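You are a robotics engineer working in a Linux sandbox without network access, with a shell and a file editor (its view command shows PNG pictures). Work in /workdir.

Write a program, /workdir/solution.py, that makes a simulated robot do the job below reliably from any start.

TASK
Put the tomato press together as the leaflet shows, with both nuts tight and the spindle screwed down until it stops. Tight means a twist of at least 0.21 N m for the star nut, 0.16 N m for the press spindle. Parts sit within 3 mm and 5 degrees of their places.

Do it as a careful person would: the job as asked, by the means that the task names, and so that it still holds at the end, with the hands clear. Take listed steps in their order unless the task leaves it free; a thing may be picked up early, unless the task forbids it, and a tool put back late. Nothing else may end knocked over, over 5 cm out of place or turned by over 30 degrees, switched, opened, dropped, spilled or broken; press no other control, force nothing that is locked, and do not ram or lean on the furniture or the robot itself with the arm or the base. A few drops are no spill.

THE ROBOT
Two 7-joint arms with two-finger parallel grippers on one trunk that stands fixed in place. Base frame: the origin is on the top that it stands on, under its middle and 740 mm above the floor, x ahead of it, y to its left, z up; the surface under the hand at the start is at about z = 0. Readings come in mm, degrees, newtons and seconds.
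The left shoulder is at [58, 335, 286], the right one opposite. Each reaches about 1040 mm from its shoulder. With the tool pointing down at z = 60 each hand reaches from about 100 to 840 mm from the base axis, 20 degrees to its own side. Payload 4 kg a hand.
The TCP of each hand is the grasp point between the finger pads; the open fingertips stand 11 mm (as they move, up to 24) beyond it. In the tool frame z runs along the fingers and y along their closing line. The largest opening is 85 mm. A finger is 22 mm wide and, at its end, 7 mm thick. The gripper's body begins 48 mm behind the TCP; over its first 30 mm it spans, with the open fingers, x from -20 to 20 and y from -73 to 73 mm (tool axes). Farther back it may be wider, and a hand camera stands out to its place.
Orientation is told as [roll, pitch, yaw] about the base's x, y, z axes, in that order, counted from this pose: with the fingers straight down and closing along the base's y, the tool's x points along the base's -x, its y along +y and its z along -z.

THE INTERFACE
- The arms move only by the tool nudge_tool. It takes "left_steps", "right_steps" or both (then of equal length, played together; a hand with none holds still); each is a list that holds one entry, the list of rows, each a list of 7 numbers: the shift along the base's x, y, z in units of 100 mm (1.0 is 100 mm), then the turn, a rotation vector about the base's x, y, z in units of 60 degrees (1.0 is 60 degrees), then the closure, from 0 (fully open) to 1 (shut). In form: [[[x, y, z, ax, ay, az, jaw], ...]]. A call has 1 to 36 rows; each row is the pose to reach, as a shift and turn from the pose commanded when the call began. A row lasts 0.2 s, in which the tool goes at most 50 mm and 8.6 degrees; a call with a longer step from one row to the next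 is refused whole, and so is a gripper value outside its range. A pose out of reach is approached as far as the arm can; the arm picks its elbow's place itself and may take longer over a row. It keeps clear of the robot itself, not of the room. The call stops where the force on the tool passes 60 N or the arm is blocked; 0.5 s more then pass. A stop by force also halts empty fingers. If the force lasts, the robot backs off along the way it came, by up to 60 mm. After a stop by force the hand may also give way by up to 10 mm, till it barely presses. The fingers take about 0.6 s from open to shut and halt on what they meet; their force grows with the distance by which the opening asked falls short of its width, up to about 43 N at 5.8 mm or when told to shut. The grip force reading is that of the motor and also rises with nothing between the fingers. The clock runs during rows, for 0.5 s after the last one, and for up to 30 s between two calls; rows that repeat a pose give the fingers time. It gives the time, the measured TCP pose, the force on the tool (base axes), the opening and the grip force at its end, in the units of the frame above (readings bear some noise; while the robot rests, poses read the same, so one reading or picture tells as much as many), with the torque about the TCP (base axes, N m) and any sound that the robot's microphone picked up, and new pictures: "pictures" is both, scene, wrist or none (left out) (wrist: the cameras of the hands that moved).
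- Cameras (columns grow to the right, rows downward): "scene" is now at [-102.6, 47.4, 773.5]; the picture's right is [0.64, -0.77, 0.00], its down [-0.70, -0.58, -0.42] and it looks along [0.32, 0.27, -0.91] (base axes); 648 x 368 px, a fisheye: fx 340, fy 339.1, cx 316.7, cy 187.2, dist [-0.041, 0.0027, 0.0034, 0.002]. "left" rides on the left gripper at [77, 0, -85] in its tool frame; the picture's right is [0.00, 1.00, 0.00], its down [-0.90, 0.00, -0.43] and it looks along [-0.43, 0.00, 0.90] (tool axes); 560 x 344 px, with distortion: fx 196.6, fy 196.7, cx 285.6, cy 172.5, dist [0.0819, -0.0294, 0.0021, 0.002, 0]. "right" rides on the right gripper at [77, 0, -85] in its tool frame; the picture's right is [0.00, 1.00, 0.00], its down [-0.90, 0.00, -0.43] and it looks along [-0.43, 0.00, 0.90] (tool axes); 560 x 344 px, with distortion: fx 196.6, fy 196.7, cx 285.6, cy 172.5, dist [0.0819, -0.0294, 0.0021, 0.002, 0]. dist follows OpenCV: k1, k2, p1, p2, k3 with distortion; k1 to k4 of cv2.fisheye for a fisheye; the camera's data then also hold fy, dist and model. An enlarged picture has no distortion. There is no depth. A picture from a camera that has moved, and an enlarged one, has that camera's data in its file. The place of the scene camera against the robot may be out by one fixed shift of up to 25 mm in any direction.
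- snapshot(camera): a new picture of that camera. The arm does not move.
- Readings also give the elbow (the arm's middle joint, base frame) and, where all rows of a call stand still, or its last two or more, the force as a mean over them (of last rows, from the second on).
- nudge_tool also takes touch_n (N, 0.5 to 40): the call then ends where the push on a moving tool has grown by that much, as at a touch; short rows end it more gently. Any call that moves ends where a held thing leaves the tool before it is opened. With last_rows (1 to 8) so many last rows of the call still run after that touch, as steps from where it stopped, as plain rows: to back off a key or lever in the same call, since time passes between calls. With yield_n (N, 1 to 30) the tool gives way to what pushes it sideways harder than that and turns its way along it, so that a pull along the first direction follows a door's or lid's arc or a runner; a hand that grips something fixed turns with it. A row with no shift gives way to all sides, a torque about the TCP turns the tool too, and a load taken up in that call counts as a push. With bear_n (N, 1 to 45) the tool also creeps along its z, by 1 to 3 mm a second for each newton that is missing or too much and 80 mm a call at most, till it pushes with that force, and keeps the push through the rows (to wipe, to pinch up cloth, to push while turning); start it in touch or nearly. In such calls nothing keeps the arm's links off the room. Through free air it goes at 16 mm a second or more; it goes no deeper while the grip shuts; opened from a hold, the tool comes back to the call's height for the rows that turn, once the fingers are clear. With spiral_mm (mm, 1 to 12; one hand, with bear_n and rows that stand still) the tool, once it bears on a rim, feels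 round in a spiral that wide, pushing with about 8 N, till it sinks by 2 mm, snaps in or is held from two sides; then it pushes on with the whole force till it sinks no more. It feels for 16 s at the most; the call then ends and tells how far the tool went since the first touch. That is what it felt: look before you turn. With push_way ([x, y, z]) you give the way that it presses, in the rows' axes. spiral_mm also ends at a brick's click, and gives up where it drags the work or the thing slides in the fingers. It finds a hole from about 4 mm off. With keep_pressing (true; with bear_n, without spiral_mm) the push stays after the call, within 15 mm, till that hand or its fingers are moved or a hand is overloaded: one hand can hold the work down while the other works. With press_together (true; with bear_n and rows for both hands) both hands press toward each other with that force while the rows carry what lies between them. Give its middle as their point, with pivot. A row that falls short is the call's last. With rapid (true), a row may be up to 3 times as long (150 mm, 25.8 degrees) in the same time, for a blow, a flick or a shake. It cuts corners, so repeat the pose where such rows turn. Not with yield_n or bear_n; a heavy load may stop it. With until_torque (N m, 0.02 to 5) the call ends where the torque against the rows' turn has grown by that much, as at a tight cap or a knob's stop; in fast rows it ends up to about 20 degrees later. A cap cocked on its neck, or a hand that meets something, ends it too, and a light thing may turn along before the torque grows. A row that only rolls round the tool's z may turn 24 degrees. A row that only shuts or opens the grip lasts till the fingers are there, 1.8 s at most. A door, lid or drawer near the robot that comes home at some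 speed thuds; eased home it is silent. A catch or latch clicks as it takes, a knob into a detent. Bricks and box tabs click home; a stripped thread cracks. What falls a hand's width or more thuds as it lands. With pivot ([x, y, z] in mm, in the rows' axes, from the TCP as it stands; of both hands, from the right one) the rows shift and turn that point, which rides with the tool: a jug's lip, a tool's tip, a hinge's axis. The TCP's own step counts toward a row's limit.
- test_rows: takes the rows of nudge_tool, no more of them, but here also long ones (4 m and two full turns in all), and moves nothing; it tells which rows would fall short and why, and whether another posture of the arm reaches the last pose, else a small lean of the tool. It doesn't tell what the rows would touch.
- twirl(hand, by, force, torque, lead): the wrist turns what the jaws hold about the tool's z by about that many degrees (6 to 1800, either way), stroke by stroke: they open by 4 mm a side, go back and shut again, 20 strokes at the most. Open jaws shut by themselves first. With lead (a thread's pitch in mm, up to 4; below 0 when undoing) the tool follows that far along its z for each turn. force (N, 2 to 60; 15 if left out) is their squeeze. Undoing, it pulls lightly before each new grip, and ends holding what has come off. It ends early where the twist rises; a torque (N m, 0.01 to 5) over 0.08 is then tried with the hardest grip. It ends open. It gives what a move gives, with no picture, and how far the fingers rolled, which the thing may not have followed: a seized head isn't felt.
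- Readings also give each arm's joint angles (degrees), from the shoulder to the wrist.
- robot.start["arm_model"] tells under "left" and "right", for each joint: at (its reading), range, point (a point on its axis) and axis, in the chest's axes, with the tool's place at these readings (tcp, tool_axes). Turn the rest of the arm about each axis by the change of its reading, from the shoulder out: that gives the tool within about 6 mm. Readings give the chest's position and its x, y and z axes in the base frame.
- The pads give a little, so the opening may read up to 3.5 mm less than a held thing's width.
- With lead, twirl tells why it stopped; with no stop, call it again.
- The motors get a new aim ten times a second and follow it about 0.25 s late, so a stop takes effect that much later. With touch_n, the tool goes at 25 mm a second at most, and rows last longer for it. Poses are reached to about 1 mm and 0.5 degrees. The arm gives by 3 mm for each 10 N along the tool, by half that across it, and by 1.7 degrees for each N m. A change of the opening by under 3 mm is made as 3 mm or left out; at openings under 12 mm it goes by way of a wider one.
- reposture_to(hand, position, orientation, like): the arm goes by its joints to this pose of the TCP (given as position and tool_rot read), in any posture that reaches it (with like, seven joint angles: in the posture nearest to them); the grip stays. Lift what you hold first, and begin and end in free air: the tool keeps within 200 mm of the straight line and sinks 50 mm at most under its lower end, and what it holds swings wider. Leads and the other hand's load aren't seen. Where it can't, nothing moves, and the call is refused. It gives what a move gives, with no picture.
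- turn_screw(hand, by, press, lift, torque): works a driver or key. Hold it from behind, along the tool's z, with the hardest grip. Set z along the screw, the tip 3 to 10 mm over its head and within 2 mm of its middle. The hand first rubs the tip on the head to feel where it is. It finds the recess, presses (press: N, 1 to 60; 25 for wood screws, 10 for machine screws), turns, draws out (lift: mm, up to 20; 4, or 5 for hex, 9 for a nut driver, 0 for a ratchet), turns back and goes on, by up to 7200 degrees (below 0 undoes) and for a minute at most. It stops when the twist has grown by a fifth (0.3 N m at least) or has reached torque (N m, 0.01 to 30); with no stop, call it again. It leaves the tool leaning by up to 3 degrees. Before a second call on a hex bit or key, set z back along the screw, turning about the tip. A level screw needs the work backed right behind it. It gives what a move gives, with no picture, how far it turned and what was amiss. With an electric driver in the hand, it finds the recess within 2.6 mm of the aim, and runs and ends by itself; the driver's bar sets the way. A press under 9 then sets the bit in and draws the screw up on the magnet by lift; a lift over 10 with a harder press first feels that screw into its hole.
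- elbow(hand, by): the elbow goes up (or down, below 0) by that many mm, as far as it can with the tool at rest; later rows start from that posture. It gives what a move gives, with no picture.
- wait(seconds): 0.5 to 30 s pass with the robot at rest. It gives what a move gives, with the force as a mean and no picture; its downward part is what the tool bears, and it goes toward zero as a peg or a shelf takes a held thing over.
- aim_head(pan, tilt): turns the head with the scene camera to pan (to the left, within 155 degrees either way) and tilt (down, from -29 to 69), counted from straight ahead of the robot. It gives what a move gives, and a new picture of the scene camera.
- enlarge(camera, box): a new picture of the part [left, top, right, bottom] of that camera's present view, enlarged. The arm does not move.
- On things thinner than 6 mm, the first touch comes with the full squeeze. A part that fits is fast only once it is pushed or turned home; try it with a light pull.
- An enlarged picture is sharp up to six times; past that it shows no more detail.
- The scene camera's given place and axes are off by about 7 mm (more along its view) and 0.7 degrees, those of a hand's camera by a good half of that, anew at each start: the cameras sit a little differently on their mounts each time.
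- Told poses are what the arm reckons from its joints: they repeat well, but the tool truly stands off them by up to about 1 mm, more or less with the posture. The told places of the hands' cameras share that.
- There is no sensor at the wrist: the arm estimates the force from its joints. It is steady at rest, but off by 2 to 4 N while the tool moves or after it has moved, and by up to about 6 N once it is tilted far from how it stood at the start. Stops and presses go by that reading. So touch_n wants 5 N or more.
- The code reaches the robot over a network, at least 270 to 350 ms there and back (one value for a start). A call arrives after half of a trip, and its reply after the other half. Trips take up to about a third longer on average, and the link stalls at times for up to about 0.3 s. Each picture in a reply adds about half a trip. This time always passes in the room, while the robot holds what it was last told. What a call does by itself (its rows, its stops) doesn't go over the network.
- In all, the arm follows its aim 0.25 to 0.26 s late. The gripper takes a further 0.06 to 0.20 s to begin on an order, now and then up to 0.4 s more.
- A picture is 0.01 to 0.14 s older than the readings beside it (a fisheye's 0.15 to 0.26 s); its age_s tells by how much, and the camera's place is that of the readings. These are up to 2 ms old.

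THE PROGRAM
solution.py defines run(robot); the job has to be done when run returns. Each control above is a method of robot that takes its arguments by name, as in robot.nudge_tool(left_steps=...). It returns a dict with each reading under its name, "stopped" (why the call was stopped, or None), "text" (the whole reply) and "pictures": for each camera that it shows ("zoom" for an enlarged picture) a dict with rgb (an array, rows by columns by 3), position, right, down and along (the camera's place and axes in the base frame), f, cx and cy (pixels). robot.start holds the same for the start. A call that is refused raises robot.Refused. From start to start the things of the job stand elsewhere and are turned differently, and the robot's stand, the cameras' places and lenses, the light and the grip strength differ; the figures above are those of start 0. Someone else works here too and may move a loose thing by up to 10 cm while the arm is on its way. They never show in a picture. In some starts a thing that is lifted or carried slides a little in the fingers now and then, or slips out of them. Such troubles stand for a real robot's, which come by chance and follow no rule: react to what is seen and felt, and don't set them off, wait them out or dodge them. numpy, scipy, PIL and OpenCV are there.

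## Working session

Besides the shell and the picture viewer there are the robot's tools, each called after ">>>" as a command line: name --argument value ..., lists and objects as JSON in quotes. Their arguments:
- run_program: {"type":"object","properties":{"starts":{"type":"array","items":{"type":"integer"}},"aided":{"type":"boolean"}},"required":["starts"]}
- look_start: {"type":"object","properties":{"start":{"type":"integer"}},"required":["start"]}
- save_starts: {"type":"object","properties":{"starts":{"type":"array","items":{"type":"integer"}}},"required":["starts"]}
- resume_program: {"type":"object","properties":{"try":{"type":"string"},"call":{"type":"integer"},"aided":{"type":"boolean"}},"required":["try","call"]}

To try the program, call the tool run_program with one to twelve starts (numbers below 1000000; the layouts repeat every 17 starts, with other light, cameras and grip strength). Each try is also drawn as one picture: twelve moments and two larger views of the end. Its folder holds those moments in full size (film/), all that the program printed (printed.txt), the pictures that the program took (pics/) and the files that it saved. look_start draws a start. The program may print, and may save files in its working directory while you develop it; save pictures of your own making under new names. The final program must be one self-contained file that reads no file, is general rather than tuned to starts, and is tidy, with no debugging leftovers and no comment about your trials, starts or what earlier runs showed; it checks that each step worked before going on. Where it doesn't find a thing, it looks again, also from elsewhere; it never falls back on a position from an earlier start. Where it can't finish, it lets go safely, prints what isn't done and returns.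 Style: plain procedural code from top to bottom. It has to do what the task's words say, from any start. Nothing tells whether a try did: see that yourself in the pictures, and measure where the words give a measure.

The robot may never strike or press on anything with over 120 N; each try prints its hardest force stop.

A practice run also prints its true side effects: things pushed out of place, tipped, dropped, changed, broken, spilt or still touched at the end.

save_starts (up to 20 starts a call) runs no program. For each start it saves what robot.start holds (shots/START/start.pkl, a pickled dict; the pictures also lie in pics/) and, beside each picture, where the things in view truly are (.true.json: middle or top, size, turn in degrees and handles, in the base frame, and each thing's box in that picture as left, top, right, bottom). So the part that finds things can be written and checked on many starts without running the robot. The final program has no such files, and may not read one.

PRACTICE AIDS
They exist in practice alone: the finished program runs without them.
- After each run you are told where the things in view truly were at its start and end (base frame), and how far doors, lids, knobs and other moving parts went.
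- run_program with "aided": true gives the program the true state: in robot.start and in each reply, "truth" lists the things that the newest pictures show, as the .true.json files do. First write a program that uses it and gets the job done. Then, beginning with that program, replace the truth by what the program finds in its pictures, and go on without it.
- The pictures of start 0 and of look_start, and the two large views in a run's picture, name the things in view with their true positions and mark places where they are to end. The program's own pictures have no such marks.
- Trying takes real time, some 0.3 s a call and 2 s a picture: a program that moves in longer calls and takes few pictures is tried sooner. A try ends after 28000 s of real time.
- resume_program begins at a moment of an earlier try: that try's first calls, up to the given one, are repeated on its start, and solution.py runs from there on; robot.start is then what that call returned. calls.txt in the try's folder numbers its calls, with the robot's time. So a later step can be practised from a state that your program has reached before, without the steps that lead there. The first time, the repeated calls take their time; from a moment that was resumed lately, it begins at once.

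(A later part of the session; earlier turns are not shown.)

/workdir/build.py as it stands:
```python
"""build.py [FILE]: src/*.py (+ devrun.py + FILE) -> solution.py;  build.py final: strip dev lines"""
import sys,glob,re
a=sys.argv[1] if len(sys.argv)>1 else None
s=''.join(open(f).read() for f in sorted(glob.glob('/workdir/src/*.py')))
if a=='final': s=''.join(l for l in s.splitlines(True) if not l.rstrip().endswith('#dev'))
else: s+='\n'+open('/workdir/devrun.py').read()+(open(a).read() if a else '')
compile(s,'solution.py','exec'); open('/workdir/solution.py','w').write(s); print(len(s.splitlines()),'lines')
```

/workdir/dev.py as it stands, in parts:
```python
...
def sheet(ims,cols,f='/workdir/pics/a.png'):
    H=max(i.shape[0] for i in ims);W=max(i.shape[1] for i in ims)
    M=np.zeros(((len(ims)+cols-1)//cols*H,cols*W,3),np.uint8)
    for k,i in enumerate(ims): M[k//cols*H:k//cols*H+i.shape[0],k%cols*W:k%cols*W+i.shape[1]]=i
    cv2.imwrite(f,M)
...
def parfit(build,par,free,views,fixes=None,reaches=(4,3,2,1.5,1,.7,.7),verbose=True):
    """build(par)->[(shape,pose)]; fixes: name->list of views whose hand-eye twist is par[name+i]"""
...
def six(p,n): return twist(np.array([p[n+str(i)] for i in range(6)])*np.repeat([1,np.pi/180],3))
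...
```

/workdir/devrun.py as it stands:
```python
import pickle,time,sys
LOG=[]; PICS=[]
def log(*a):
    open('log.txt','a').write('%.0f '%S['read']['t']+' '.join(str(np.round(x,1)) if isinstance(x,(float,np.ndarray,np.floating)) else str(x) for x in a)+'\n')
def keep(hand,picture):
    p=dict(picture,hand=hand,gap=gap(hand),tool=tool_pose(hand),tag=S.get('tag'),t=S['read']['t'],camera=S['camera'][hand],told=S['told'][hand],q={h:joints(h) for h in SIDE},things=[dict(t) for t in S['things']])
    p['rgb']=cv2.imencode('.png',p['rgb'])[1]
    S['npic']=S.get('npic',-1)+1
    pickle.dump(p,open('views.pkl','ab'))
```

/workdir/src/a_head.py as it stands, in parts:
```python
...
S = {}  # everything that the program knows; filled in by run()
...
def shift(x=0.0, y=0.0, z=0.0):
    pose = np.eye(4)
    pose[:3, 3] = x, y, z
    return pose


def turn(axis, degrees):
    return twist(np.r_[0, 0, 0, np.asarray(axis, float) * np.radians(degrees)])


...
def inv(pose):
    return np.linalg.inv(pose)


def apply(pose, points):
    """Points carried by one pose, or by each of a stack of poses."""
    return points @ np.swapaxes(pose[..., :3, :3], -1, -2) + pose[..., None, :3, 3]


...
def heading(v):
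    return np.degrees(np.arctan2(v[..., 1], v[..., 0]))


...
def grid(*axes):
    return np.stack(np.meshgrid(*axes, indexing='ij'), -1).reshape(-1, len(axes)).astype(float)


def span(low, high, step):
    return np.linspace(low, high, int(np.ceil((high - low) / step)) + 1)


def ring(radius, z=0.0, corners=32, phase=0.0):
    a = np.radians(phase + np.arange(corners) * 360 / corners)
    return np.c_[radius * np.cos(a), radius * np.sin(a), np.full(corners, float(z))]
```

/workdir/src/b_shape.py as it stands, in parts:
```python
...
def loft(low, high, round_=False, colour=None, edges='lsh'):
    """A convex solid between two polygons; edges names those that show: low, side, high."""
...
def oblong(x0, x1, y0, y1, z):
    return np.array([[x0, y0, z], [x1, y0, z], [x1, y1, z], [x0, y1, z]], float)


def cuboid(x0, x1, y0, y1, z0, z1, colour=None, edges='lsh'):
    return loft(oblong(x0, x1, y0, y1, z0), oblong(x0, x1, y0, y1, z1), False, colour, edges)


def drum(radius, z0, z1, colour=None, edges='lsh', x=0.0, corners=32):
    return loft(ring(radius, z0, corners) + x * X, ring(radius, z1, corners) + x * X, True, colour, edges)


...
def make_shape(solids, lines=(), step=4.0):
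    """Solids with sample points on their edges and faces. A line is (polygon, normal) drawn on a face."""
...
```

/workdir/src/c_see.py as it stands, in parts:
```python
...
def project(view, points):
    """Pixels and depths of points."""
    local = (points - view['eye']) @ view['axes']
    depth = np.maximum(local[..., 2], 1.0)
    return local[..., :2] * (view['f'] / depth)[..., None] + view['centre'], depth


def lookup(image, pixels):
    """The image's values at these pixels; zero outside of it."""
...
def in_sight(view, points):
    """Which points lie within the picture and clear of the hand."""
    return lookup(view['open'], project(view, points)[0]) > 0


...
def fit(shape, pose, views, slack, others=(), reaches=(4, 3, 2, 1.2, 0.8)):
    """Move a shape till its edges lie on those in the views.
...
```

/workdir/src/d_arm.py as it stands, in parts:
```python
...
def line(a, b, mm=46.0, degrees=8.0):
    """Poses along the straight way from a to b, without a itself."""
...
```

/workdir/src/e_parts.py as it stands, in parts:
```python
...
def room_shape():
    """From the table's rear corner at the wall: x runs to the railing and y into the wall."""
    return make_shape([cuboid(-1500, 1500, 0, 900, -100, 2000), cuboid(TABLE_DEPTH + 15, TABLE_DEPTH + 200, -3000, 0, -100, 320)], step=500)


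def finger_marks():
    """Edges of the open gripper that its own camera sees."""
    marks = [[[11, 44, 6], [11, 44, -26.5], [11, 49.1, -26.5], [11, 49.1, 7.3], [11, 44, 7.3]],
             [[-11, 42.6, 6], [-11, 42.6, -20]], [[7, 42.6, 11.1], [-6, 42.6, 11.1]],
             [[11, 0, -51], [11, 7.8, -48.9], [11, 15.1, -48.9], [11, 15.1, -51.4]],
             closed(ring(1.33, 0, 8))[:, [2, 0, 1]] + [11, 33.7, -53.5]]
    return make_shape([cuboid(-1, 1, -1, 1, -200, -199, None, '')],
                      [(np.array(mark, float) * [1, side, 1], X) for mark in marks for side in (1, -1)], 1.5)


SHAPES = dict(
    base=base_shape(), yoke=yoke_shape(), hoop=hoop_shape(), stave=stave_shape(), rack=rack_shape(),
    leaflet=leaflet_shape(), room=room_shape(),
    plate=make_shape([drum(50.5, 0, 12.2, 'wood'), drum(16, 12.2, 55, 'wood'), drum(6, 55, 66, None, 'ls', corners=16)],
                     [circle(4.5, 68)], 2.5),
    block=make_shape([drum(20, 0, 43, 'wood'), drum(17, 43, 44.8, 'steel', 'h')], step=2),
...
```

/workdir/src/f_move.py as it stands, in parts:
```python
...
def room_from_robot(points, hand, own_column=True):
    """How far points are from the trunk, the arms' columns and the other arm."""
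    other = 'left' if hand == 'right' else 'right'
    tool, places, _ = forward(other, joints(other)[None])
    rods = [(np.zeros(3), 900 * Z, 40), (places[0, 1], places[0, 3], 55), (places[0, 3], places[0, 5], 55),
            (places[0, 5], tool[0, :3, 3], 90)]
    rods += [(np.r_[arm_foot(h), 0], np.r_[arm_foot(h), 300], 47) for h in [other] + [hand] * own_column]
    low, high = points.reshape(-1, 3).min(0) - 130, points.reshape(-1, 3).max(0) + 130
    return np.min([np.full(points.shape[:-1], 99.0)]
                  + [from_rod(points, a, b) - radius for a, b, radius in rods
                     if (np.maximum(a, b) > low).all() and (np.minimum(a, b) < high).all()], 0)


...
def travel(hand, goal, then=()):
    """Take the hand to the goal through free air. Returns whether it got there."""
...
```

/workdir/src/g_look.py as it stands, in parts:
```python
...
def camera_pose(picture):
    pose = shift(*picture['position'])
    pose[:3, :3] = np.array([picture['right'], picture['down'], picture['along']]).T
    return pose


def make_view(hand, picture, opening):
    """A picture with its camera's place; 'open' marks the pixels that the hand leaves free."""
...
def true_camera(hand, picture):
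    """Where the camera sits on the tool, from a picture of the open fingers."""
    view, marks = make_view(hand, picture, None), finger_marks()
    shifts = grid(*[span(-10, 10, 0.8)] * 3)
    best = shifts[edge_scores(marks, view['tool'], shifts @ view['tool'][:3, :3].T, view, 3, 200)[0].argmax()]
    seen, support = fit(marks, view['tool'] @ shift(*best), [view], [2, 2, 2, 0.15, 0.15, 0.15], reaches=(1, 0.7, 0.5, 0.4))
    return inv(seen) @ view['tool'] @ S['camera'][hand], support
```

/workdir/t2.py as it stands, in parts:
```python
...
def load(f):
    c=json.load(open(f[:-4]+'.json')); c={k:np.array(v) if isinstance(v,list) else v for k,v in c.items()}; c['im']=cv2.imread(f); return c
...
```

>>> run_program --starts '[0,1,2,3,4,5,6,7,8]' --aided true

```text
start 0: the program ran to its end; ended at 61 s after 34 calls; force stops 0; side effects: none; picture: runs/009_start0/film.png
truly, at the start (base frame, mm): press base middle [209.0, 643.0, 56.0], turned -95.0 degrees; basket stave middle [393.0, 845.0, 5.0], turned 146.0 degrees; basket stave middle [291.0, 1078.0, 5.0], turned 65.0 degrees; basket stave middle [384.0, 699.0, 50.0], turned 117.0 degrees; basket stave middle [35.0, 890.0, 5.0], turned -133.0 degrees; basket stave middle [10.0, 999.0, 5.0], turned 133.0 degrees; basket stave middle [352.0, 1081.0, 11.0], turned 0.0 degrees; basket stave middle [390.0, 1029.0, 5.0], turned 7.0 degrees; basket stave middle [315.0, 952.0, 10.0], turned -141.0 degrees; basket stave middle [434.0, 787.0, 5.0], turned 21.0 degrees; basket stave middle [357.0, 960.0, 5.0], turned -132.0 degrees; pressing plate middle [67.0, 215.0, 34.0], turned 88.0 degrees; thrust block middle [234.0, 164.0, 23.0], turned 86.0 degrees; basket hoop middle [230.0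, 361.0, 8.0], turned -96.0 degrees; press yoke middle [197.0, 1166.0, 32.0], turned 6.0 degrees; star nut middle [368.0, 607.0, 11.0], turned 131.0 degrees
truly, at the end (base frame, mm): press base middle [209.0, 643.0, 56.0], turned -95.0 degrees; basket stave middle [393.0, 845.0, 5.0], turned 146.0 degrees; basket stave middle [291.0, 1078.0, 5.0], turned 65.0 degrees; basket stave middle [384.0, 699.0, 50.0], turned 117.0 degrees; basket stave middle [35.0, 890.0, 5.0], turned -133.0 degrees; basket stave middle [10.0, 999.0, 5.0], turned 133.0 degrees; basket stave middle [352.0, 1081.0, 11.0], turned 0.0 degrees; basket stave middle [390.0, 1029.0, 5.0], turned 7.0 degrees; basket stave middle [315.0, 952.0, 10.0], turned -141.0 degrees; basket stave middle [434.0, 787.0, 5.0], turned 21.0 degrees; basket stave middle [357.0, 960.0, 5.0], turned -132.0 degrees; pressing plate middle [67.0, 215.0, 34.0], turned 88.0 degrees; thrust block middle [234.0, 164.0, 23.0], turned 86.0 degrees; basket hoop middle [230.0, 361.0, 8.0], turned -96.0 degrees; press yoke middle [197.0, 1166.0, 32.0], turned 6.0 degrees; star nut middle [368.0, 607.0, 11.0], turned 131.0 degrees
done 60.2

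start 1: the program ran to its end; ended at 61 s after 34 calls; force stops 0; side effects: none; picture: runs/009_start1/film.png
truly, at the start (base frame, mm): press base middle [393.0, 300.0, 56.0], turned -135.0 degrees; basket stave middle [479.0, 619.0, 5.0], turned 123.0 degrees; basket stave middle [702.0, 701.0, 5.0], turned -124.0 degrees; basket stave middle [573.0, 428.0, 50.0], turned -70.0 degrees; basket stave middle [766.0, 370.0, 5.0], turned -11.0 degrees; basket stave middle [675.0, 524.0, 50.0], turned -98.0 degrees; basket stave middle [706.0, 415.0, 5.0], turned -94.0 degrees; basket stave middle [746.0, 450.0, 5.0], turned 89.0 degrees; basket stave middle [522.0, 233.0, 5.0], turned 127.0 degrees; basket stave middle [346.0, 504.0, 5.0], turned 23.0 degrees; basket stave middle [716.0, 390.0, 14.0], turned 168.0 degrees; pressing plate middle [-77.0, 125.0, 34.0], turned -62.0 degrees; thrust block middle [192.0, -138.0, 23.0], turned 167.0 degrees; basket hoop middle [187.0, 147.0, 8.0], turned -137.0 degrees; press yoke middle [654.0, 435.0, 32.0], turned -135.0 degrees; star nut middle [100.0, -8.0, 11.0], turned 48.0 degrees
truly, at the end (base frame, mm): press base middle [393.0, 300.0, 56.0], turned -135.0 degrees; basket stave middle [479.0, 619.0, 5.0], turned 123.0 degrees; basket stave middle [702.0, 701.0, 5.0], turned -124.0 degrees; basket stave middle [573.0, 428.0, 50.0], turned -70.0 degrees; basket stave middle [766.0, 370.0, 5.0], turned -11.0 degrees; basket stave middle [675.0, 524.0, 50.0], turned -98.0 degrees; basket stave middle [706.0, 415.0, 5.0], turned -94.0 degrees; basket stave middle [746.0, 450.0, 5.0], turned 89.0 degrees; basket stave middle [522.0, 233.0, 5.0], turned 127.0 degrees; basket stave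 middle [346.0, 504.0, 5.0], turned 23.0 degrees; basket stave middle [716.0, 390.0, 14.0], turned 168.0 degrees; pressing plate middle [-77.0, 125.0, 34.0], turned -62.0 degrees; thrust block middle [192.0, -138.0, 23.0], turned 167.0 degrees; basket hoop middle [187.0, 147.0, 8.0], turned -137.0 degrees; press yoke middle [654.0, 435.0, 32.0], turned -135.0 degrees; star nut middle [100.0, -8.0, 11.0], turned 48.0 degrees
done 60.6

start 2: the program ran to its end; ended at 61 s after 34 calls; force stops 0; side effects: none; picture: runs/009_start2/film.png
truly, at the start (base frame, mm): press base middle [322.0, 300.0, 56.0], turned -135.0 degrees; basket stave middle [614.0, 721.0, 5.0], turned -178.0 degrees; basket stave middle [304.0, 619.0, 5.0], turned -92.0 degrees; basket stave middle [370.0, 559.0, 5.0], turned -69.0 degrees; basket stave middle [340.0, 707.0, 50.0], turned -98.0 degrees; basket stave middle [720.0, 313.0, 5.0], turned -140.0 degrees; basket stave middle [685.0, 605.0, 5.0], turned -168.0 degrees; basket stave middle [501.0, 447.0, 21.0], turned -123.0 degrees; basket stave middle [598.0, 362.0, 5.0], turned 56.0 degrees; basket stave middle [437.0, 770.0, 5.0], turned 86.0 degrees; basket stave middle [774.0, 434.0, 5.0], turned 126.0 degrees; pressing plate middle [-133.0, 194.0, 34.0], turned 53.0 degrees; thrust block middle [48.0, -111.0, 23.0], turned -86.0 degrees; basket hoop middle [100.0, 167.0, 8.0], turned -144.0 degrees; press yoke middle [583.0, 435.0, 32.0], turned -135.0 degrees; star nut middle [480.0, 193.0, 11.0], turned -38.0 degrees
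truly, at the end (base frame, mm): press base middle [322.0, 300.0, 56.0], turned -135.0 degrees; basket stave middle [614.0, 721.0, 5.0], turned -178.0 degrees; basket stave middle [304.0, 619.0, 5.0], turned -92.0 degrees; basket stave middle [370.0, 559.0, 5.0], turned -69.0 degrees; basket stave middle [340.0, 707.0, 50.0], turned -98.0 degrees; basket stave middle [720.0, 313.0, 5.0], turned -140.0 degrees; basket stave middle [685.0, 605.0, 5.0], turned -168.0 degrees; basket stave middle [501.0, 447.0, 21.0], turned -123.0 degrees; basket stave middle [598.0, 362.0, 5.0], turned 56.0 degrees; basket stave middle [437.0, 770.0, 5.0], turned 86.0 degrees; basket stave middle [774.0, 434.0, 5.0], turned 126.0 degrees; pressing plate middle [-133.0, 194.0, 34.0], turned 53.0 degrees; thrust block middle [48.0, -111.0, 23.0], turned -86.0 degrees; basket hoop middle [100.0, 167.0, 8.0], turned -144.0 degrees; press yoke middle [583.0, 435.0, 32.0], turned -135.0 degrees; star nut middle [480.0, 193.0, 11.0], turned -38.0 degrees
done 60.7

start 3: the program ran to its end; ended at 58 s after 34 calls; force stops 0; side effects: none; picture: runs/009_start3/film.png
truly, at the start (base frame, mm): press base middle [393.0, 229.0, 56.0], turned -135.0 degrees; basket stave middle [709.0, 642.0, 5.0], turned 32.0 degrees; basket stave middle [580.0, 199.0, 5.0], turned -57.0 degrees; basket stave middle [513.0, 387.0, 31.0], turned 149.0 degrees; basket stave middle [417.0, 697.0, 5.0], turned -44.0 degrees; basket stave middle [566.0, 610.0, 5.0], turned 111.0 degrees; basket stave middle [726.0, 264.0, 5.0], turned -152.0 degrees; basket stave middle [352.0, 494.0, 5.0], turned 165.0 degrees; basket stave middle [414.0, 568.0, 50.0], turned 70.0 degrees;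 basket stave middle [604.0, 400.0, 5.0], turned -66.0 degrees; basket stave middle [800.0, 574.0, 5.0], turned 150.0 degrees; pressing plate middle [65.0, -150.0, 34.0], turned -37.0 degrees; thrust block middle [390.0, 30.0, 23.0], turned 33.0 degrees; basket hoop middle [186.0, 73.0, 8.0], turned -134.0 degrees; press yoke middle [654.0, 364.0, 32.0], turned -135.0 degrees; star nut middle [477.0, 104.0, 11.0], turned -161.0 degrees
truly, at the end (base frame, mm): press base middle [393.0, 229.0, 56.0], turned -135.0 degrees; basket stave middle [709.0, 642.0, 5.0], turned 32.0 degrees; basket stave middle [580.0, 199.0, 5.0], turned -57.0 degrees; basket stave middle [513.0, 387.0, 31.0], turned 149.0 degrees; basket stave middle [417.0, 697.0, 5.0], turned -44.0 degrees; basket stave middle [566.0, 610.0, 5.0], turned 111.0 degrees; basket stave middle [726.0, 264.0, 5.0], turned -152.0 degrees; basket stave middle [352.0, 494.0, 5.0], turned 165.0 degrees; basket stave middle [414.0, 568.0, 50.0], turned 70.0 degrees; basket stave middle [604.0, 400.0, 5.0], turned -66.0 degrees; basket stave middle [800.0, 574.0, 5.0], turned 150.0 degrees; pressing plate middle [65.0, -150.0, 34.0], turned -37.0 degrees; thrust block middle [390.0, 30.0, 23.0], turned 33.0 degrees; basket hoop middle [186.0, 73.0, 8.0], turned -134.0 degrees; press yoke middle [654.0, 364.0, 32.0], turned -135.0 degrees; star nut middle [477.0, 104.0, 11.0], turned -161.0 degrees
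done 57.6

start 4: the program ran to its end; ended at 60 s after 34 calls; force stops 0; side effects: none; picture: runs/009_start4/film.png
truly, at the start (base frame, mm): press base middle [252.0, 229.0, 56.0], turned -135.0 degrees; basket stave middle [225.0, 513.0, 50.0], turned 77.0 degrees; basket stave middle [342.0, 566.0, 5.0], turned 161.0 degrees; basket stave middle [234.0, 395.0, 5.0], turned -112.0 degrees; basket stave middle [419.0, 399.0, 30.0], turned -141.0 degrees; basket stave middle [318.0, 481.0, 5.0], turned 123.0 degrees; basket stave middle [50.0, 437.0, 5.0], turned 84.0 degrees; basket stave middle [604.0, 236.0, 5.0], turned -166.0 degrees; basket stave middle [532.0, 645.0, 5.0], turned 108.0 degrees; basket stave middle [571.0, 487.0, 5.0], turned 128.0 degrees; basket stave middle [430.0, 328.0, 5.0], turned 137.0 degrees; pressing plate middle [-125.0, -80.0, 34.0], turned 106.0 degrees; thrust block middle [49.0, -231.0, 23.0], turned -66.0 degrees; basket hoop middle [-96.0, 142.0, 8.0], turned -48.0 degrees; press yoke middle [544.0, 331.0, 32.0], turned -148.0 degrees; star nut middle [421.0, 136.0, 11.0], turned -122.0 degrees
truly, at the end (base frame, mm): press base middle [252.0, 229.0, 56.0], turned -135.0 degrees; basket stave middle [225.0, 513.0, 50.0], turned 77.0 degrees; basket stave middle [342.0, 566.0, 5.0], turned 161.0 degrees; basket stave middle [234.0, 395.0, 5.0], turned -112.0 degrees; basket stave middle [419.0, 399.0, 30.0], turned -141.0 degrees; basket stave middle [318.0, 481.0, 5.0], turned 123.0 degrees; basket stave middle [50.0, 437.0, 5.0], turned 84.0 degrees; basket stave middle [604.0, 236.0, 5.0], turned -166.0 degrees; basket stave middle [532.0, 645.0, 5.0], turned 108.0 degrees;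 basket stave middle [571.0, 487.0, 5.0], turned 128.0 degrees; basket stave middle [430.0, 328.0, 5.0], turned 137.0 degrees; pressing plate middle [-125.0, -80.0, 34.0], turned 106.0 degrees; thrust block middle [49.0, -231.0, 23.0], turned -66.0 degrees; basket hoop middle [-96.0, 142.0, 8.0], turned -48.0 degrees; press yoke middle [544.0, 331.0, 32.0], turned -148.0 degrees; star nut middle [421.0, 136.0, 11.0], turned -122.0 degrees
done 59.6

start 5: the program ran to its end; ended at 61 s after 34 calls; force stops 0; side effects: none; picture: runs/009_start5/film.png
truly, at the start (base frame, mm): press base middle [266.0, 540.0, 56.0], turned -90.0 degrees; basket stave middle [300.0, 782.0, 5.0], turned -152.0 degrees; basket stave middle [349.0, 1041.0, 5.0], turned 174.0 degrees; basket stave middle [81.0, 638.0, 5.0], turned 91.0 degrees; basket stave middle [431.0, 761.0, 5.0], turned 90.0 degrees; basket stave middle [84.0, 496.0, 5.0], turned -124.0 degrees; basket stave middle [40.0, 806.0, 5.0], turned 5.0 degrees; basket stave middle [76.0, 978.0, 5.0], turned -150.0 degrees; basket stave middle [517.0, 853.0, 5.0], turned 43.0 degrees; basket stave middle [421.0, 609.0, 5.0], turned 152.0 degrees; basket stave middle [423.0, 504.0, 5.0], turned 6.0 degrees; pressing plate middle [169.0, 80.0, 34.0], turned -170.0 degrees; thrust block middle [519.0, 206.0, 23.0], turned -10.0 degrees; basket hoop middle [240.0, 280.0, 8.0], turned -90.0 degrees; press yoke middle [355.0, 820.0, 32.0], turned -90.0 degrees; star nut middle [360.0, 76.0, 11.0], turned 136.0 degrees
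truly, at the end (base frame, mm): press base middle [266.0, 540.0, 56.0], turned -90.0 degrees; basket stave middle [300.0, 782.0, 5.0], turned -152.0 degrees; basket stave middle [349.0, 1041.0, 5.0], turned 174.0 degrees; basket stave middle [81.0, 638.0, 5.0], turned 91.0 degrees; basket stave middle [431.0, 761.0, 5.0], turned 90.0 degrees; basket stave middle [84.0, 496.0, 5.0], turned -124.0 degrees; basket stave middle [40.0, 806.0, 5.0], turned 5.0 degrees; basket stave middle [76.0, 978.0, 5.0], turned -150.0 degrees; basket stave middle [517.0, 853.0, 5.0], turned 43.0 degrees; basket stave middle [421.0, 609.0, 5.0], turned 152.0 degrees; basket stave middle [423.0, 504.0, 5.0], turned 6.0 degrees; pressing plate middle [169.0, 80.0, 34.0], turned -170.0 degrees; thrust block middle [519.0, 206.0, 23.0], turned -10.0 degrees; basket hoop middle [240.0, 280.0, 8.0], turned -90.0 degrees; press yoke middle [355.0, 820.0, 32.0], turned -90.0 degrees; star nut middle [360.0, 76.0, 11.0], turned 136.0 degrees
done 60.0

start 6: the program ran to its end; ended at 64 s after 34 calls; force stops 0; side effects: none; picture: runs/009_start6/film.png
truly, at the start (base frame, mm): press base middle [274.0, 492.0, 56.0], turned 178.0 degrees; basket stave middle [-4.0, 862.0, 5.0], turned -70.0 degrees; basket stave middle [120.0, 782.0, 5.0], turned -149.0 degrees; basket stave middle [36.0, 658.0, 5.0], turned 48.0 degrees; basket stave middle [129.0, 945.0, 5.0], turned 1.0 degrees; basket stave middle [103.0, 884.0, 10.0], turned 20.0 degrees; basket stave middle [491.0, 832.0, 5.0], turned 162.0 degrees; basket stave middle [266.0, 942.0, 5.0], turned 76.0 degrees; basket stave middle [242.0, 642.0, 5.0], turned 79.0 degrees; basket stave middle [427.0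, 675.0, 5.0], turned 173.0 degrees; basket stave middle [32.0, 511.0, 5.0], turned 149.0 degrees; pressing plate middle [149.0, 13.0, 34.0], turned 141.0 degrees; thrust block middle [40.0, 201.0, 23.0], turned 168.0 degrees; basket hoop middle [286.0, 283.0, 8.0], turned -98.0 degrees; press yoke middle [355.0, 770.0, 32.0], turned -90.0 degrees; star nut middle [130.0, 271.0, 11.0], turned 109.0 degrees
truly, at the end (base frame, mm): press base middle [274.0, 492.0, 56.0], turned 178.0 degrees; basket stave middle [-4.0, 862.0, 5.0], turned -70.0 degrees; basket stave middle [120.0, 782.0, 5.0], turned -149.0 degrees; basket stave middle [36.0, 658.0, 5.0], turned 48.0 degrees; basket stave middle [129.0, 945.0, 5.0], turned 1.0 degrees; basket stave middle [103.0, 884.0, 10.0], turned 20.0 degrees; basket stave middle [491.0, 832.0, 5.0], turned 162.0 degrees; basket stave middle [266.0, 942.0, 5.0], turned 76.0 degrees; basket stave middle [242.0, 642.0, 5.0], turned 79.0 degrees; basket stave middle [427.0, 675.0, 5.0], turned 173.0 degrees; basket stave middle [32.0, 511.0, 5.0], turned 149.0 degrees; pressing plate middle [149.0, 13.0, 34.0], turned 141.0 degrees; thrust block middle [40.0, 201.0, 23.0], turned 168.0 degrees; basket hoop middle [286.0, 283.0, 8.0], turned -98.0 degrees; press yoke middle [355.0, 770.0, 32.0], turned -90.0 degrees; star nut middle [130.0, 271.0, 11.0], turned 109.0 degrees
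done 63.3

start 7: the program ran to its end; ended at 61 s after 34 calls; force stops 0; side effects: none; picture: runs/009_start7/film.png
truly, at the start (base frame, mm): press base middle [393.0, 300.0, 56.0], turned -135.0 degrees; basket stave middle [659.0, 536.0, 13.0], turned -56.0 degrees; basket stave middle [711.0, 559.0, 5.0], turned 104.0 degrees; basket stave middle [687.0, 402.0, 5.0], turned -5.0 degrees; basket stave middle [588.0, 281.0, 5.0], turned -3.0 degrees; basket stave middle [836.0, 580.0, 5.0], turned -160.0 degrees; basket stave middle [370.0, 568.0, 5.0], turned 46.0 degrees; basket stave middle [495.0, 676.0, 5.0], turned -32.0 degrees; basket stave middle [625.0, 788.0, 5.0], turned -150.0 degrees; basket stave middle [817.0, 536.0, 50.0], turned -129.0 degrees; basket stave middle [373.0, 137.0, 5.0], turned -121.0 degrees; pressing plate middle [-65.0, 144.0, 34.0], turned -135.0 degrees; thrust block middle [104.0, -187.0, 23.0], turned 16.0 degrees; basket hoop middle [117.0, 189.0, 8.0], turned -131.0 degrees; press yoke middle [654.0, 435.0, 32.0], turned -135.0 degrees; star nut middle [326.0, 63.0, 11.0], turned -116.0 degrees
truly, at the end (base frame, mm): press base middle [393.0, 300.0, 56.0], turned -135.0 degrees; basket stave middle [659.0, 536.0, 13.0], turned -56.0 degrees; basket stave middle [711.0, 559.0, 5.0], turned 104.0 degrees; basket stave middle [687.0, 402.0, 5.0], turned -5.0 degrees; basket stave middle [588.0, 281.0, 5.0], turned -3.0 degrees; basket stave middle [836.0, 580.0, 5.0], turned -160.0 degrees; basket stave middle [370.0, 568.0, 5.0], turned 46.0 degrees; basket stave middle [495.0, 676.0, 5.0], turned -32.0 degrees; basket stave middle [625.0, 788.0, 5.0], turned -150.0 degrees; basket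 stave middle [817.0, 536.0, 50.0], turned -129.0 degrees; basket stave middle [373.0, 137.0, 5.0], turned -121.0 degrees; pressing plate middle [-65.0, 144.0, 34.0], turned -135.0 degrees; thrust block middle [104.0, -187.0, 23.0], turned 16.0 degrees; basket hoop middle [117.0, 189.0, 8.0], turned -131.0 degrees; press yoke middle [654.0, 435.0, 32.0], turned -135.0 degrees; star nut middle [326.0, 63.0, 11.0], turned -116.0 degrees
done 60.3

start 8: the program ran to its end; ended at 61 s after 34 calls; force stops 0; side effects: none; picture: runs/009_start8/film.png
truly, at the start (base frame, mm): press base middle [266.0, 490.0, 56.0], turned -90.0 degrees; basket stave middle [156.0, 1006.0, 5.0], turned 124.0 degrees; basket stave middle [310.0, 771.0, 5.0], turned 170.0 degrees; basket stave middle [87.0, 593.0, 5.0], turned 36.0 degrees; basket stave middle [457.0, 649.0, 50.0], turned 104.0 degrees; basket stave middle [405.0, 605.0, 5.0], turned 175.0 degrees; basket stave middle [132.0, 917.0, 5.0], turned 5.0 degrees; basket stave middle [129.0, 736.0, 5.0], turned 169.0 degrees; basket stave middle [317.0, 740.0, 15.0], turned 23.0 degrees; basket stave middle [413.0, 511.0, 50.0], turned 168.0 degrees; basket stave middle [101.0, 465.0, 5.0], turned -135.0 degrees; pressing plate middle [242.0, 10.0, 34.0], turned -155.0 degrees; thrust block middle [523.0, 144.0, 23.0], turned 40.0 degrees; basket hoop middle [214.0, 205.0, 8.0], turned -86.0 degrees; press yoke middle [410.0, 833.0, 32.0], turned 87.0 degrees; star nut middle [384.0, 274.0, 11.0], turned 177.0 degrees
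truly, at the end (base frame, mm): press base middle [266.0, 490.0, 56.0], turned -90.0 degrees; basket stave middle [156.0, 1006.0, 5.0], turned 124.0 degrees; basket stave middle [310.0, 771.0, 5.0], turned 170.0 degrees; basket stave middle [87.0, 593.0, 5.0], turned 36.0 degrees; basket stave middle [457.0, 649.0, 50.0], turned 104.0 degrees; basket stave middle [405.0, 605.0, 5.0], turned 175.0 degrees; basket stave middle [132.0, 917.0, 5.0], turned 5.0 degrees; basket stave middle [129.0, 736.0, 5.0], turned 169.0 degrees; basket stave middle [317.0, 740.0, 15.0], turned 23.0 degrees; basket stave middle [413.0, 511.0, 50.0], turned 168.0 degrees; basket stave middle [101.0, 465.0, 5.0], turned -135.0 degrees; pressing plate middle [242.0, 10.0, 34.0], turned -155.0 degrees; thrust block middle [523.0, 144.0, 23.0], turned 40.0 degrees; basket hoop middle [214.0, 205.0, 8.0], turned -86.0 degrees; press yoke middle [410.0, 833.0, 32.0], turned 87.0 degrees; star nut middle [384.0, 274.0, 11.0], turned 177.0 degrees
done 60.5
```

```bash
cd /workdir && cat runs/009_start4/log.txt | cut -c1-110 && cat >> dev.py <<'EOF'
def records(run):
    out=[]; f=open(f'/workdir/runs/{run}/views.pkl','rb')
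    while True:
        try: out.append(pickle.load(f))
        except EOFError: return out
def setup(start):
    d=pickle.load(open(f'/workdir/shots/{start%17}/start.pkl','rb'))
    S.update(read=dict(d),arm=d['arm_model'],chest=np.array(d['chest position']),things=[],held=dict(left=None,right=None),jaw=dict(left=0.,right=0.),told={},camera={})
def view_of(p,hand=True):
    S.setdefault('told',{})[p['hand']]=p['told']; S.setdefault('camera',{})[p['hand']]=p['camera']
    v=make_view(p['hand'],dict(p,rgb=cv2.imdecode(p['rgb'],1)),p['gap'] if hand else None); v['told']=camera_pose(p); return v
def truth(start):
    T={}
    for c in ['scene','left','right']:
        for t in json.load(open(f'/workdir/shots/{start%17}/pics/000_{c}.true.json'))['things']: T[(t['name'],tuple(t['centre']))]=t
    return list(T.values())
def log(*a): print(*a)
EOF
cat > t18.py <<'EOF'
from dev import *
ims=[]
for s in (4,0):
    R=records(f'009_start{s}')
    for p in R:
        if p['tag'] in('survey','trunk') or (s==4 and p['tag']=='shut'):
            v=view_of(p); im=v['rgb'][...,::-1].copy(); c,_=cv2.findContours(v['open'],cv2.RETR_LIST,cv2.CHAIN_APPROX_NONE); cv2.drawContours(im,c,-1,(0,255,0),1); ims.append(cv2.resize(im,None,fx=.8,fy=.8,interpolation=cv2.INTER_AREA))
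sheet(ims[:16],4)
for s in range(9):
    R=records(f'009_start{s}'); P=[p for p in R if p['tag']=='base']; V=[view_of(p) for p in P]
    b=[t for t in truth(s) if t['name']=='press base'][0]; T=shift(*b['centre'][:2])@turn(Z,b['yaw'])@shift(0,10.5)
    T,su=fit(SHAPES['base'],T,V,[3,3,0,0,0,2])
    fx=inv(P[0]['told'])@P[0]['camera']
    for v in V: v['told']=v['told']@fx
    p=dict(x=T[0,3],y=T[1,3],z=0,a=heading(T[:,0]),**{'c%d'%i:0 for i in range(6)})
    p=parfit(lambda p:[(SHAPES['base'],shift(p['x'],p['y'],p['z'])@turn(Z,p['a']))],p,list(p),V,{'c':V},(2,1.5,1,.7),False)
    C=P[0]['camera']; d=(C@six(p,'c'))[:3,3]-C[:3,3]
    e=np.array([(lambda U:np.r_[U[:2,3]-[p['x'],p['y']]])(fit(SHAPES['base'],shift(p['x'],p['y'],p['z'])@turn(Z,p['a']),[v],[3,3,0,0,0,2],reaches=(1.5,1))[0]) for v in V])
    print(s,round(su,2),'finger fix',fx[:3,3],'extra tool xyz',d,'rot',np.array([p['c%d'%i] for i in (3,4,5)]),'z',round(p['z'],2),'at200',(apply(C@six(p,'c')@inv(C),np.array([[0,0,0],[0,0,100.]]))-[[0,0,0],[0,0,100]]).ravel(),'spread',np.abs(e).max().round(2))
EOF
python3 t18.py
```

```text
0 right 1.0 [-0.4  1.  -5.3]
8 True 0.4 [53.4  1.5 19.5 83.4 -0.7 85.4  1. ]
10 True 1.0 [77.2  5.2  6.2 78.8 -0.7 90.9  1.1]
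15 left 1.0 [-1.6 -0.8 -4.4]
21 True 0.5 [-49.8  -7.6  32.6  93.3   6.1  73.3  -6. ]
24 True 0.4 [-31.9  -9.5  12.8  97.6   3.8  66.7  -3.7]
27 True 0.4 [-13.3  -1.8  -5.   87.7  -0.1  79.    0.1]
30 True 0.4 [ 10.5   3.9 -26.2  80.6   1.5  91.   -1.5]
33 True 0.9 [ 25.7   3.7 -38.9  81.3   2.2 100.8  -2.2]
41 True 1.0 [ 21.4  -1.7  -6.1 131.7  -0.6  49.8 136.5]
45 True 0.5 [ 18.7  -1.6  -8.9 131.5  -0.6  50.3  46.2]
48 True 0.7 [ 65.5  13.3  -5.  125.2  22.3  61.  -56.7]
52 True 0.8 [-20.3  13.5  -8.6 125.1 -19.4  59.8  53.2]
55 True 0.6 [  7.1  -1.8 -20.4 131.6  -0.8  49.7 -43.5]
60 True 0.2 [   5.    -1.7  -22.2  131.5   -1.    49.8 -133.2]
0 0.53 finger fix [-0.24  3.3  -7.97] extra tool xyz [ 1.2  -0.55 -0.75] rot [ 0.02 -0.08 -0.03] z 0.25 at200 [ 1.23 -0.69 -0.72  1.27 -0.83 -0.72] spread 0.21
1 0.65 finger fix [ 2.07  5.   -0.38] extra tool xyz [ 2.07 -1.48 -0.06] rot [-0.2   0.34  0.09] z 0.1 at200 [ 1.76 -0.87 -0.31  1.41 -0.26 -0.32] spread 0.25
2 0.49 finger fix [ 2.2  -0.03 -0.22] extra tool xyz [ 1.28  0.19 -0.32] rot [ 0.06  0.18 -0.02] z -0.25 at200 [ 1.36  0.54 -0.23  1.47  0.81 -0.23] spread 0.15
3 0.59 finger fix [ 3.02  0.57 -7.84] extra tool xyz [ 0.78 -1.65 -0.75] rot [-0.47  0.23  0.08] z 0.57 at200 [ 0.02 -1.22 -1.41 -0.81 -0.79 -1.41] spread 0.11
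4 0.54 finger fix [-1.63 -0.85 -4.43] extra tool xyz [ 0.81 -1.75  0.59] rot [ 0.14  0.61 -0.93] z -1.23 at200 [1.07 0.04 0.78 1.32 0.29 0.78] spread 0.44
5 0.44 finger fix [-0.66 -0.58  4.67] extra tool xyz [ 1.47 -1.67 -0.78] rot [-0.01  0.14 -0.34] z 0.58 at200 [ 1.46 -1.2  -0.79  1.44 -1.23 -0.79] spread 0.22
6 0.54 finger fix [ 2.46 -1.95 -2.69] extra tool xyz [-0.45  0.28 -0.2 ] rot [-0.21  0.18 -0.59] z 0.09 at200 [-0.8   0.98 -0.5  -1.17  0.83 -0.5 ] spread 0.44
7 0.44 finger fix [-1.13  2.17 -5.48] extra tool xyz [-0.47 -1.4  -1.47] rot [-0.23  0.09 -0.22] z 0.87 at200 [-0.83 -1.11 -1.77 -1.23 -1.13 -1.77] spread 0.17
8 0.69 finger fix [-1.12 -2.19 -5.83] extra tool xyz [ 0.96  0.28 -0.59] rot [-0.11  0.13 -0.09] z -0.29 at200 [ 0.79  0.6  -0.74  0.6   0.73 -0.74] spread 0.32
```

View /workdir/pics/a.png

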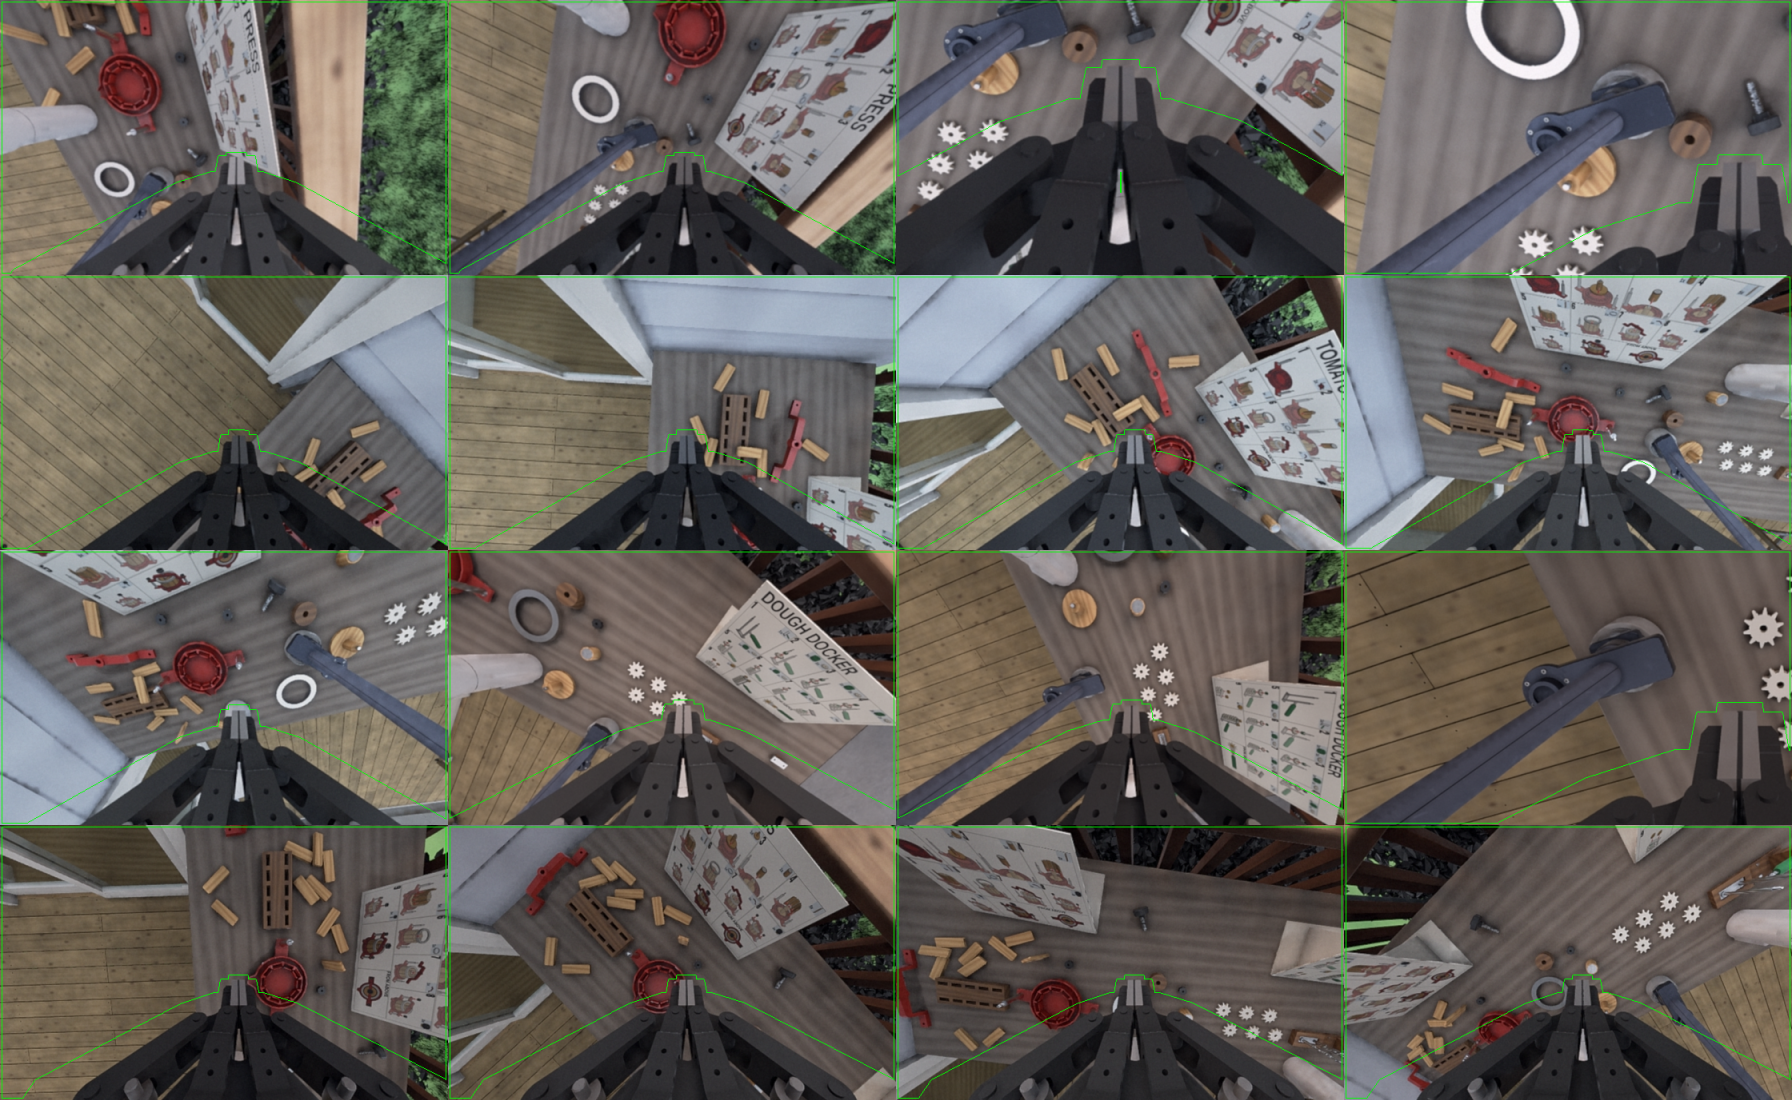

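```bash
cd /workdir && cat > t19.py <<'EOF'
from dev import *
V=[]
for s in (4,0,2):
    R=[p for p in records(f'009_start{s}') if p['tag'] in('survey','trunk')]
    V+=[view_of(R[k]) for k in (1,2,6,7)]
ims=[]
for z in (10,50,80,110,150,220,300,380):
    G=grid(np.arange(100,-260,-1.),np.arange(150,-150,-1.),[z]); num=np.zeros(len(G)); den=np.zeros(len(G))
    for v in V:
        px,d=project(v,G); ok=(d>1)&(px>2).all(1)&(px<[557,341]).all(1)&in_sight(v,G); t=lookup(v['tone'],px)
        num+=ok*(t[:,2]<-.13); den+=ok
    im=cv2.applyColorMap((255*(num/np.maximum(den,1))*(den>1)).reshape(360,300).astype('u1'),cv2.COLORMAP_JET)
    for k in range(0,360,50): cv2.line(im,(0,k),(300,k),(255,255,255)); cv2.putText(im,str(100-k),(0,k+10),0,.4,(255,255,255)); cv2.line(im,(k,0),(k,360),(255,255,255))
    cv2.putText(im,'z%d'%z,(200,20),0,.6,(255,255,255)); ims.append(im)
sheet(ims,4)
EOF
python3 t19.py
```

```text
(no output)
```

View /workdir/pics/a.png

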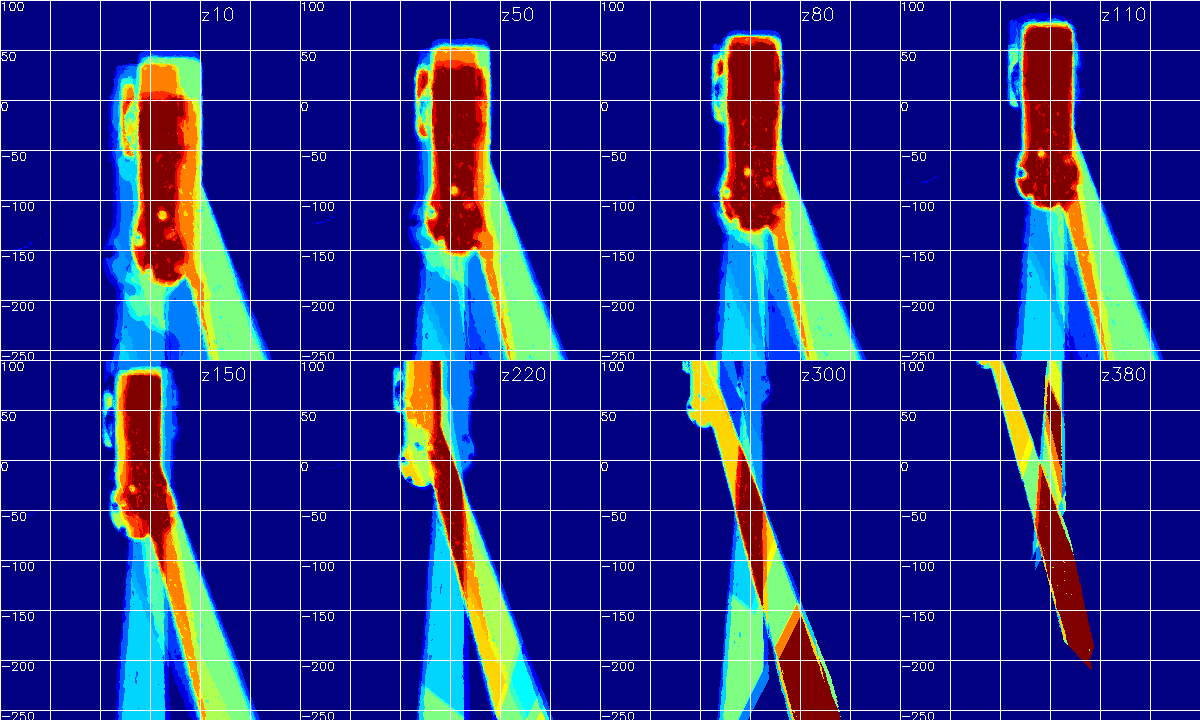

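```bash
cd /workdir && python3 - <<'EOF'
s=open('src/e_parts.py').read()
s=s.replace('''def finger_marks''','''def trunk_shape():
    mast = loft(oblong(-45, 25, -18, 18, 110), oblong(-190, -50, -25, 25, 850))
    return make_shape([drum(54, 0, 85, corners=16), cuboid(-125, 72, -33, 33, 80, 115), mast], step=500)


def finger_marks''').replace("room=room_shape(),","room=room_shape(), trunk=trunk_shape(),")
open('src/e_parts.py','w').write(s)
s=open('src/f_move.py').read()
s=s.replace('''from the trunk, the arms' columns''','''from the arms' columns''').replace('''    rods = [(np.zeros(3), 900 * Z, 40), (places[0, 1], places[0, 3], 55), (places[0, 3], places[0, 5], 55),
            (places[0, 5], tool[0, :3, 3], 90)]''','''    rods = [(places[0, 1], places[0, 3], 55), (places[0, 3], places[0, 5], 55), (places[0, 5], tool[0, :3, 3], 90)]''')
open('src/f_move.py','w').write(s)
s=open('src/g_look.py').read()
s=s.replace("span(-10, 10, 0.8)","span(-14, 14, 0.9)")
open('src/g_look.py','w').write(s)
EOF
cat > t20.py <<'EOF'
from dev import *
def table_tone(tone,open_):
    t=tone[::3,::3][open_[::3,::3]>0]
    t=t[(np.abs(t[:,1]-.06)<.14)&(np.abs(t[:,2]-.02)<.12)&(t[:,0]>3.9)&(t[:,0]<5.2)]
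    return np.median(t,0)
S_={}
for s in range(9):
    R=[p for p in records(f'009_start{s}') if p['tag']=='survey']
    for n,p in enumerate(R):
        v=view_of(p); ref=table_tone(v['tone'],v['open'])
        def samp(k,P):
            P=np.atleast_2d(P); ok=in_sight(v,P)&(np.linalg.norm(P-v['eye'],axis=1)<800)
            if ok.any(): S_.setdefault(k,[]).append(np.median(lookup(v['tone'],project(v,P[ok])[0]),0)-ref)
        S_.setdefault('ref',[]).append(ref)
        for t in truth(s):
            c=np.array(t['centre']); T=shift(*c[:2])@turn(Z,t['yaw'])
            if 'stave' in t['name']: samp('stave' if t['tilt'] else 'stand',c+[0,0,5])
            if 'hoop' in t['name']: samp('hoop',apply(T,ring(65,16))); samp('table',apply(T,ring(35,0)))
            if 'nut' in t['name']: samp('nut',apply(T,ring(9,22))); samp('nutaround',apply(T,ring(40,0)))
            if 'yoke' in t['name']: samp('yoke',apply(T,grid(span(-70,70,10),[0],[58])))
            if 'base' in t['name']: samp('base',apply(T,ring(40,20)))
            if 'plate' in t['name']: samp('plate',apply(T,ring(36,12)))
            if 'block' in t['name']: samp('steel',apply(T,ring(8,45)))
        if s==4 and n==3:
            for k,px in dict(rack=(362,185),floor=(100,150),wall=(400,60),leaflet=(540,262)).items(): print(k,v['tone'][px[1]-2:px[1]+3,px[0]-2:px[0]+3].mean((0,1))-ref)
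for k,a in S_.items(): print(k,len(a),*np.percentile(a,[2,10,50,90,98],axis=0).T)
EOF
python3 t20.py
```

```text
rack [-0.02  0.13  0.11]
floor [0.18 0.06 0.19]
wall [ 0.57 -0.08 -0.07]
leaflet [ 0.07 -0.3   0.34]
ref 63 [4.46 4.52 4.68 4.78 4.85] [-0.05  0.01  0.04  0.07  0.11] [-0.05 -0.04  0.    0.04  0.05]
plate 31 [0.18 0.26 0.31 0.34 0.38] [0.1  0.13 0.14 0.16 0.16] [0.17 0.24 0.25 0.26 0.27]
steel 35 [0.27 0.33 0.54 0.71 0.75] [-0.12 -0.11 -0.1  -0.07 -0.05] [-0.1  -0.09 -0.07 -0.05 -0.03]
hoop 40 [0.11 0.17 0.55 0.78 0.82] [-0.12 -0.11 -0.09 -0.04 -0.03] [-0.1  -0.09 -0.08 -0.01  0.01]
table 36 [-0.23 -0.19 -0.12 -0.05 -0.04] [-0.02 -0.01  0.    0.01  0.01] [-0.02 -0.01 -0.    0.    0.  ]
base 43 [-0.62 -0.58 -0.47 -0.3  -0.17] [0.46 0.56 0.77 0.86 0.89] [-0.08 -0.07 -0.05 -0.02 -0.01]
stave 245 [0.05 0.2  0.31 0.38 0.41] [0.11 0.13 0.15 0.18 0.19] [0.22 0.24 0.26 0.29 0.3 ]
stand 34 [-0.19 -0.07  0.1   0.24  0.34] [0.11 0.12 0.15 0.19 0.28] [0.2  0.2  0.26 0.3  0.34]
nut 42 [-0.64 -0.57 -0.42 -0.26 -0.17] [-0.11 -0.09 -0.08 -0.06 -0.05] [-0.12 -0.11 -0.09 -0.08 -0.07]
nutaround 45 [-0.22 -0.2  -0.1   0.01  0.05] [-0.01 -0.01  0.    0.03  0.04] [-0.01 -0.01  0.    0.02  0.02]
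yoke 32 [-0.27 -0.22 -0.15  0.16  0.19] [0.47 0.49 0.79 0.84 0.85] [-0.07 -0.06 -0.04 -0.02 -0.01]
```

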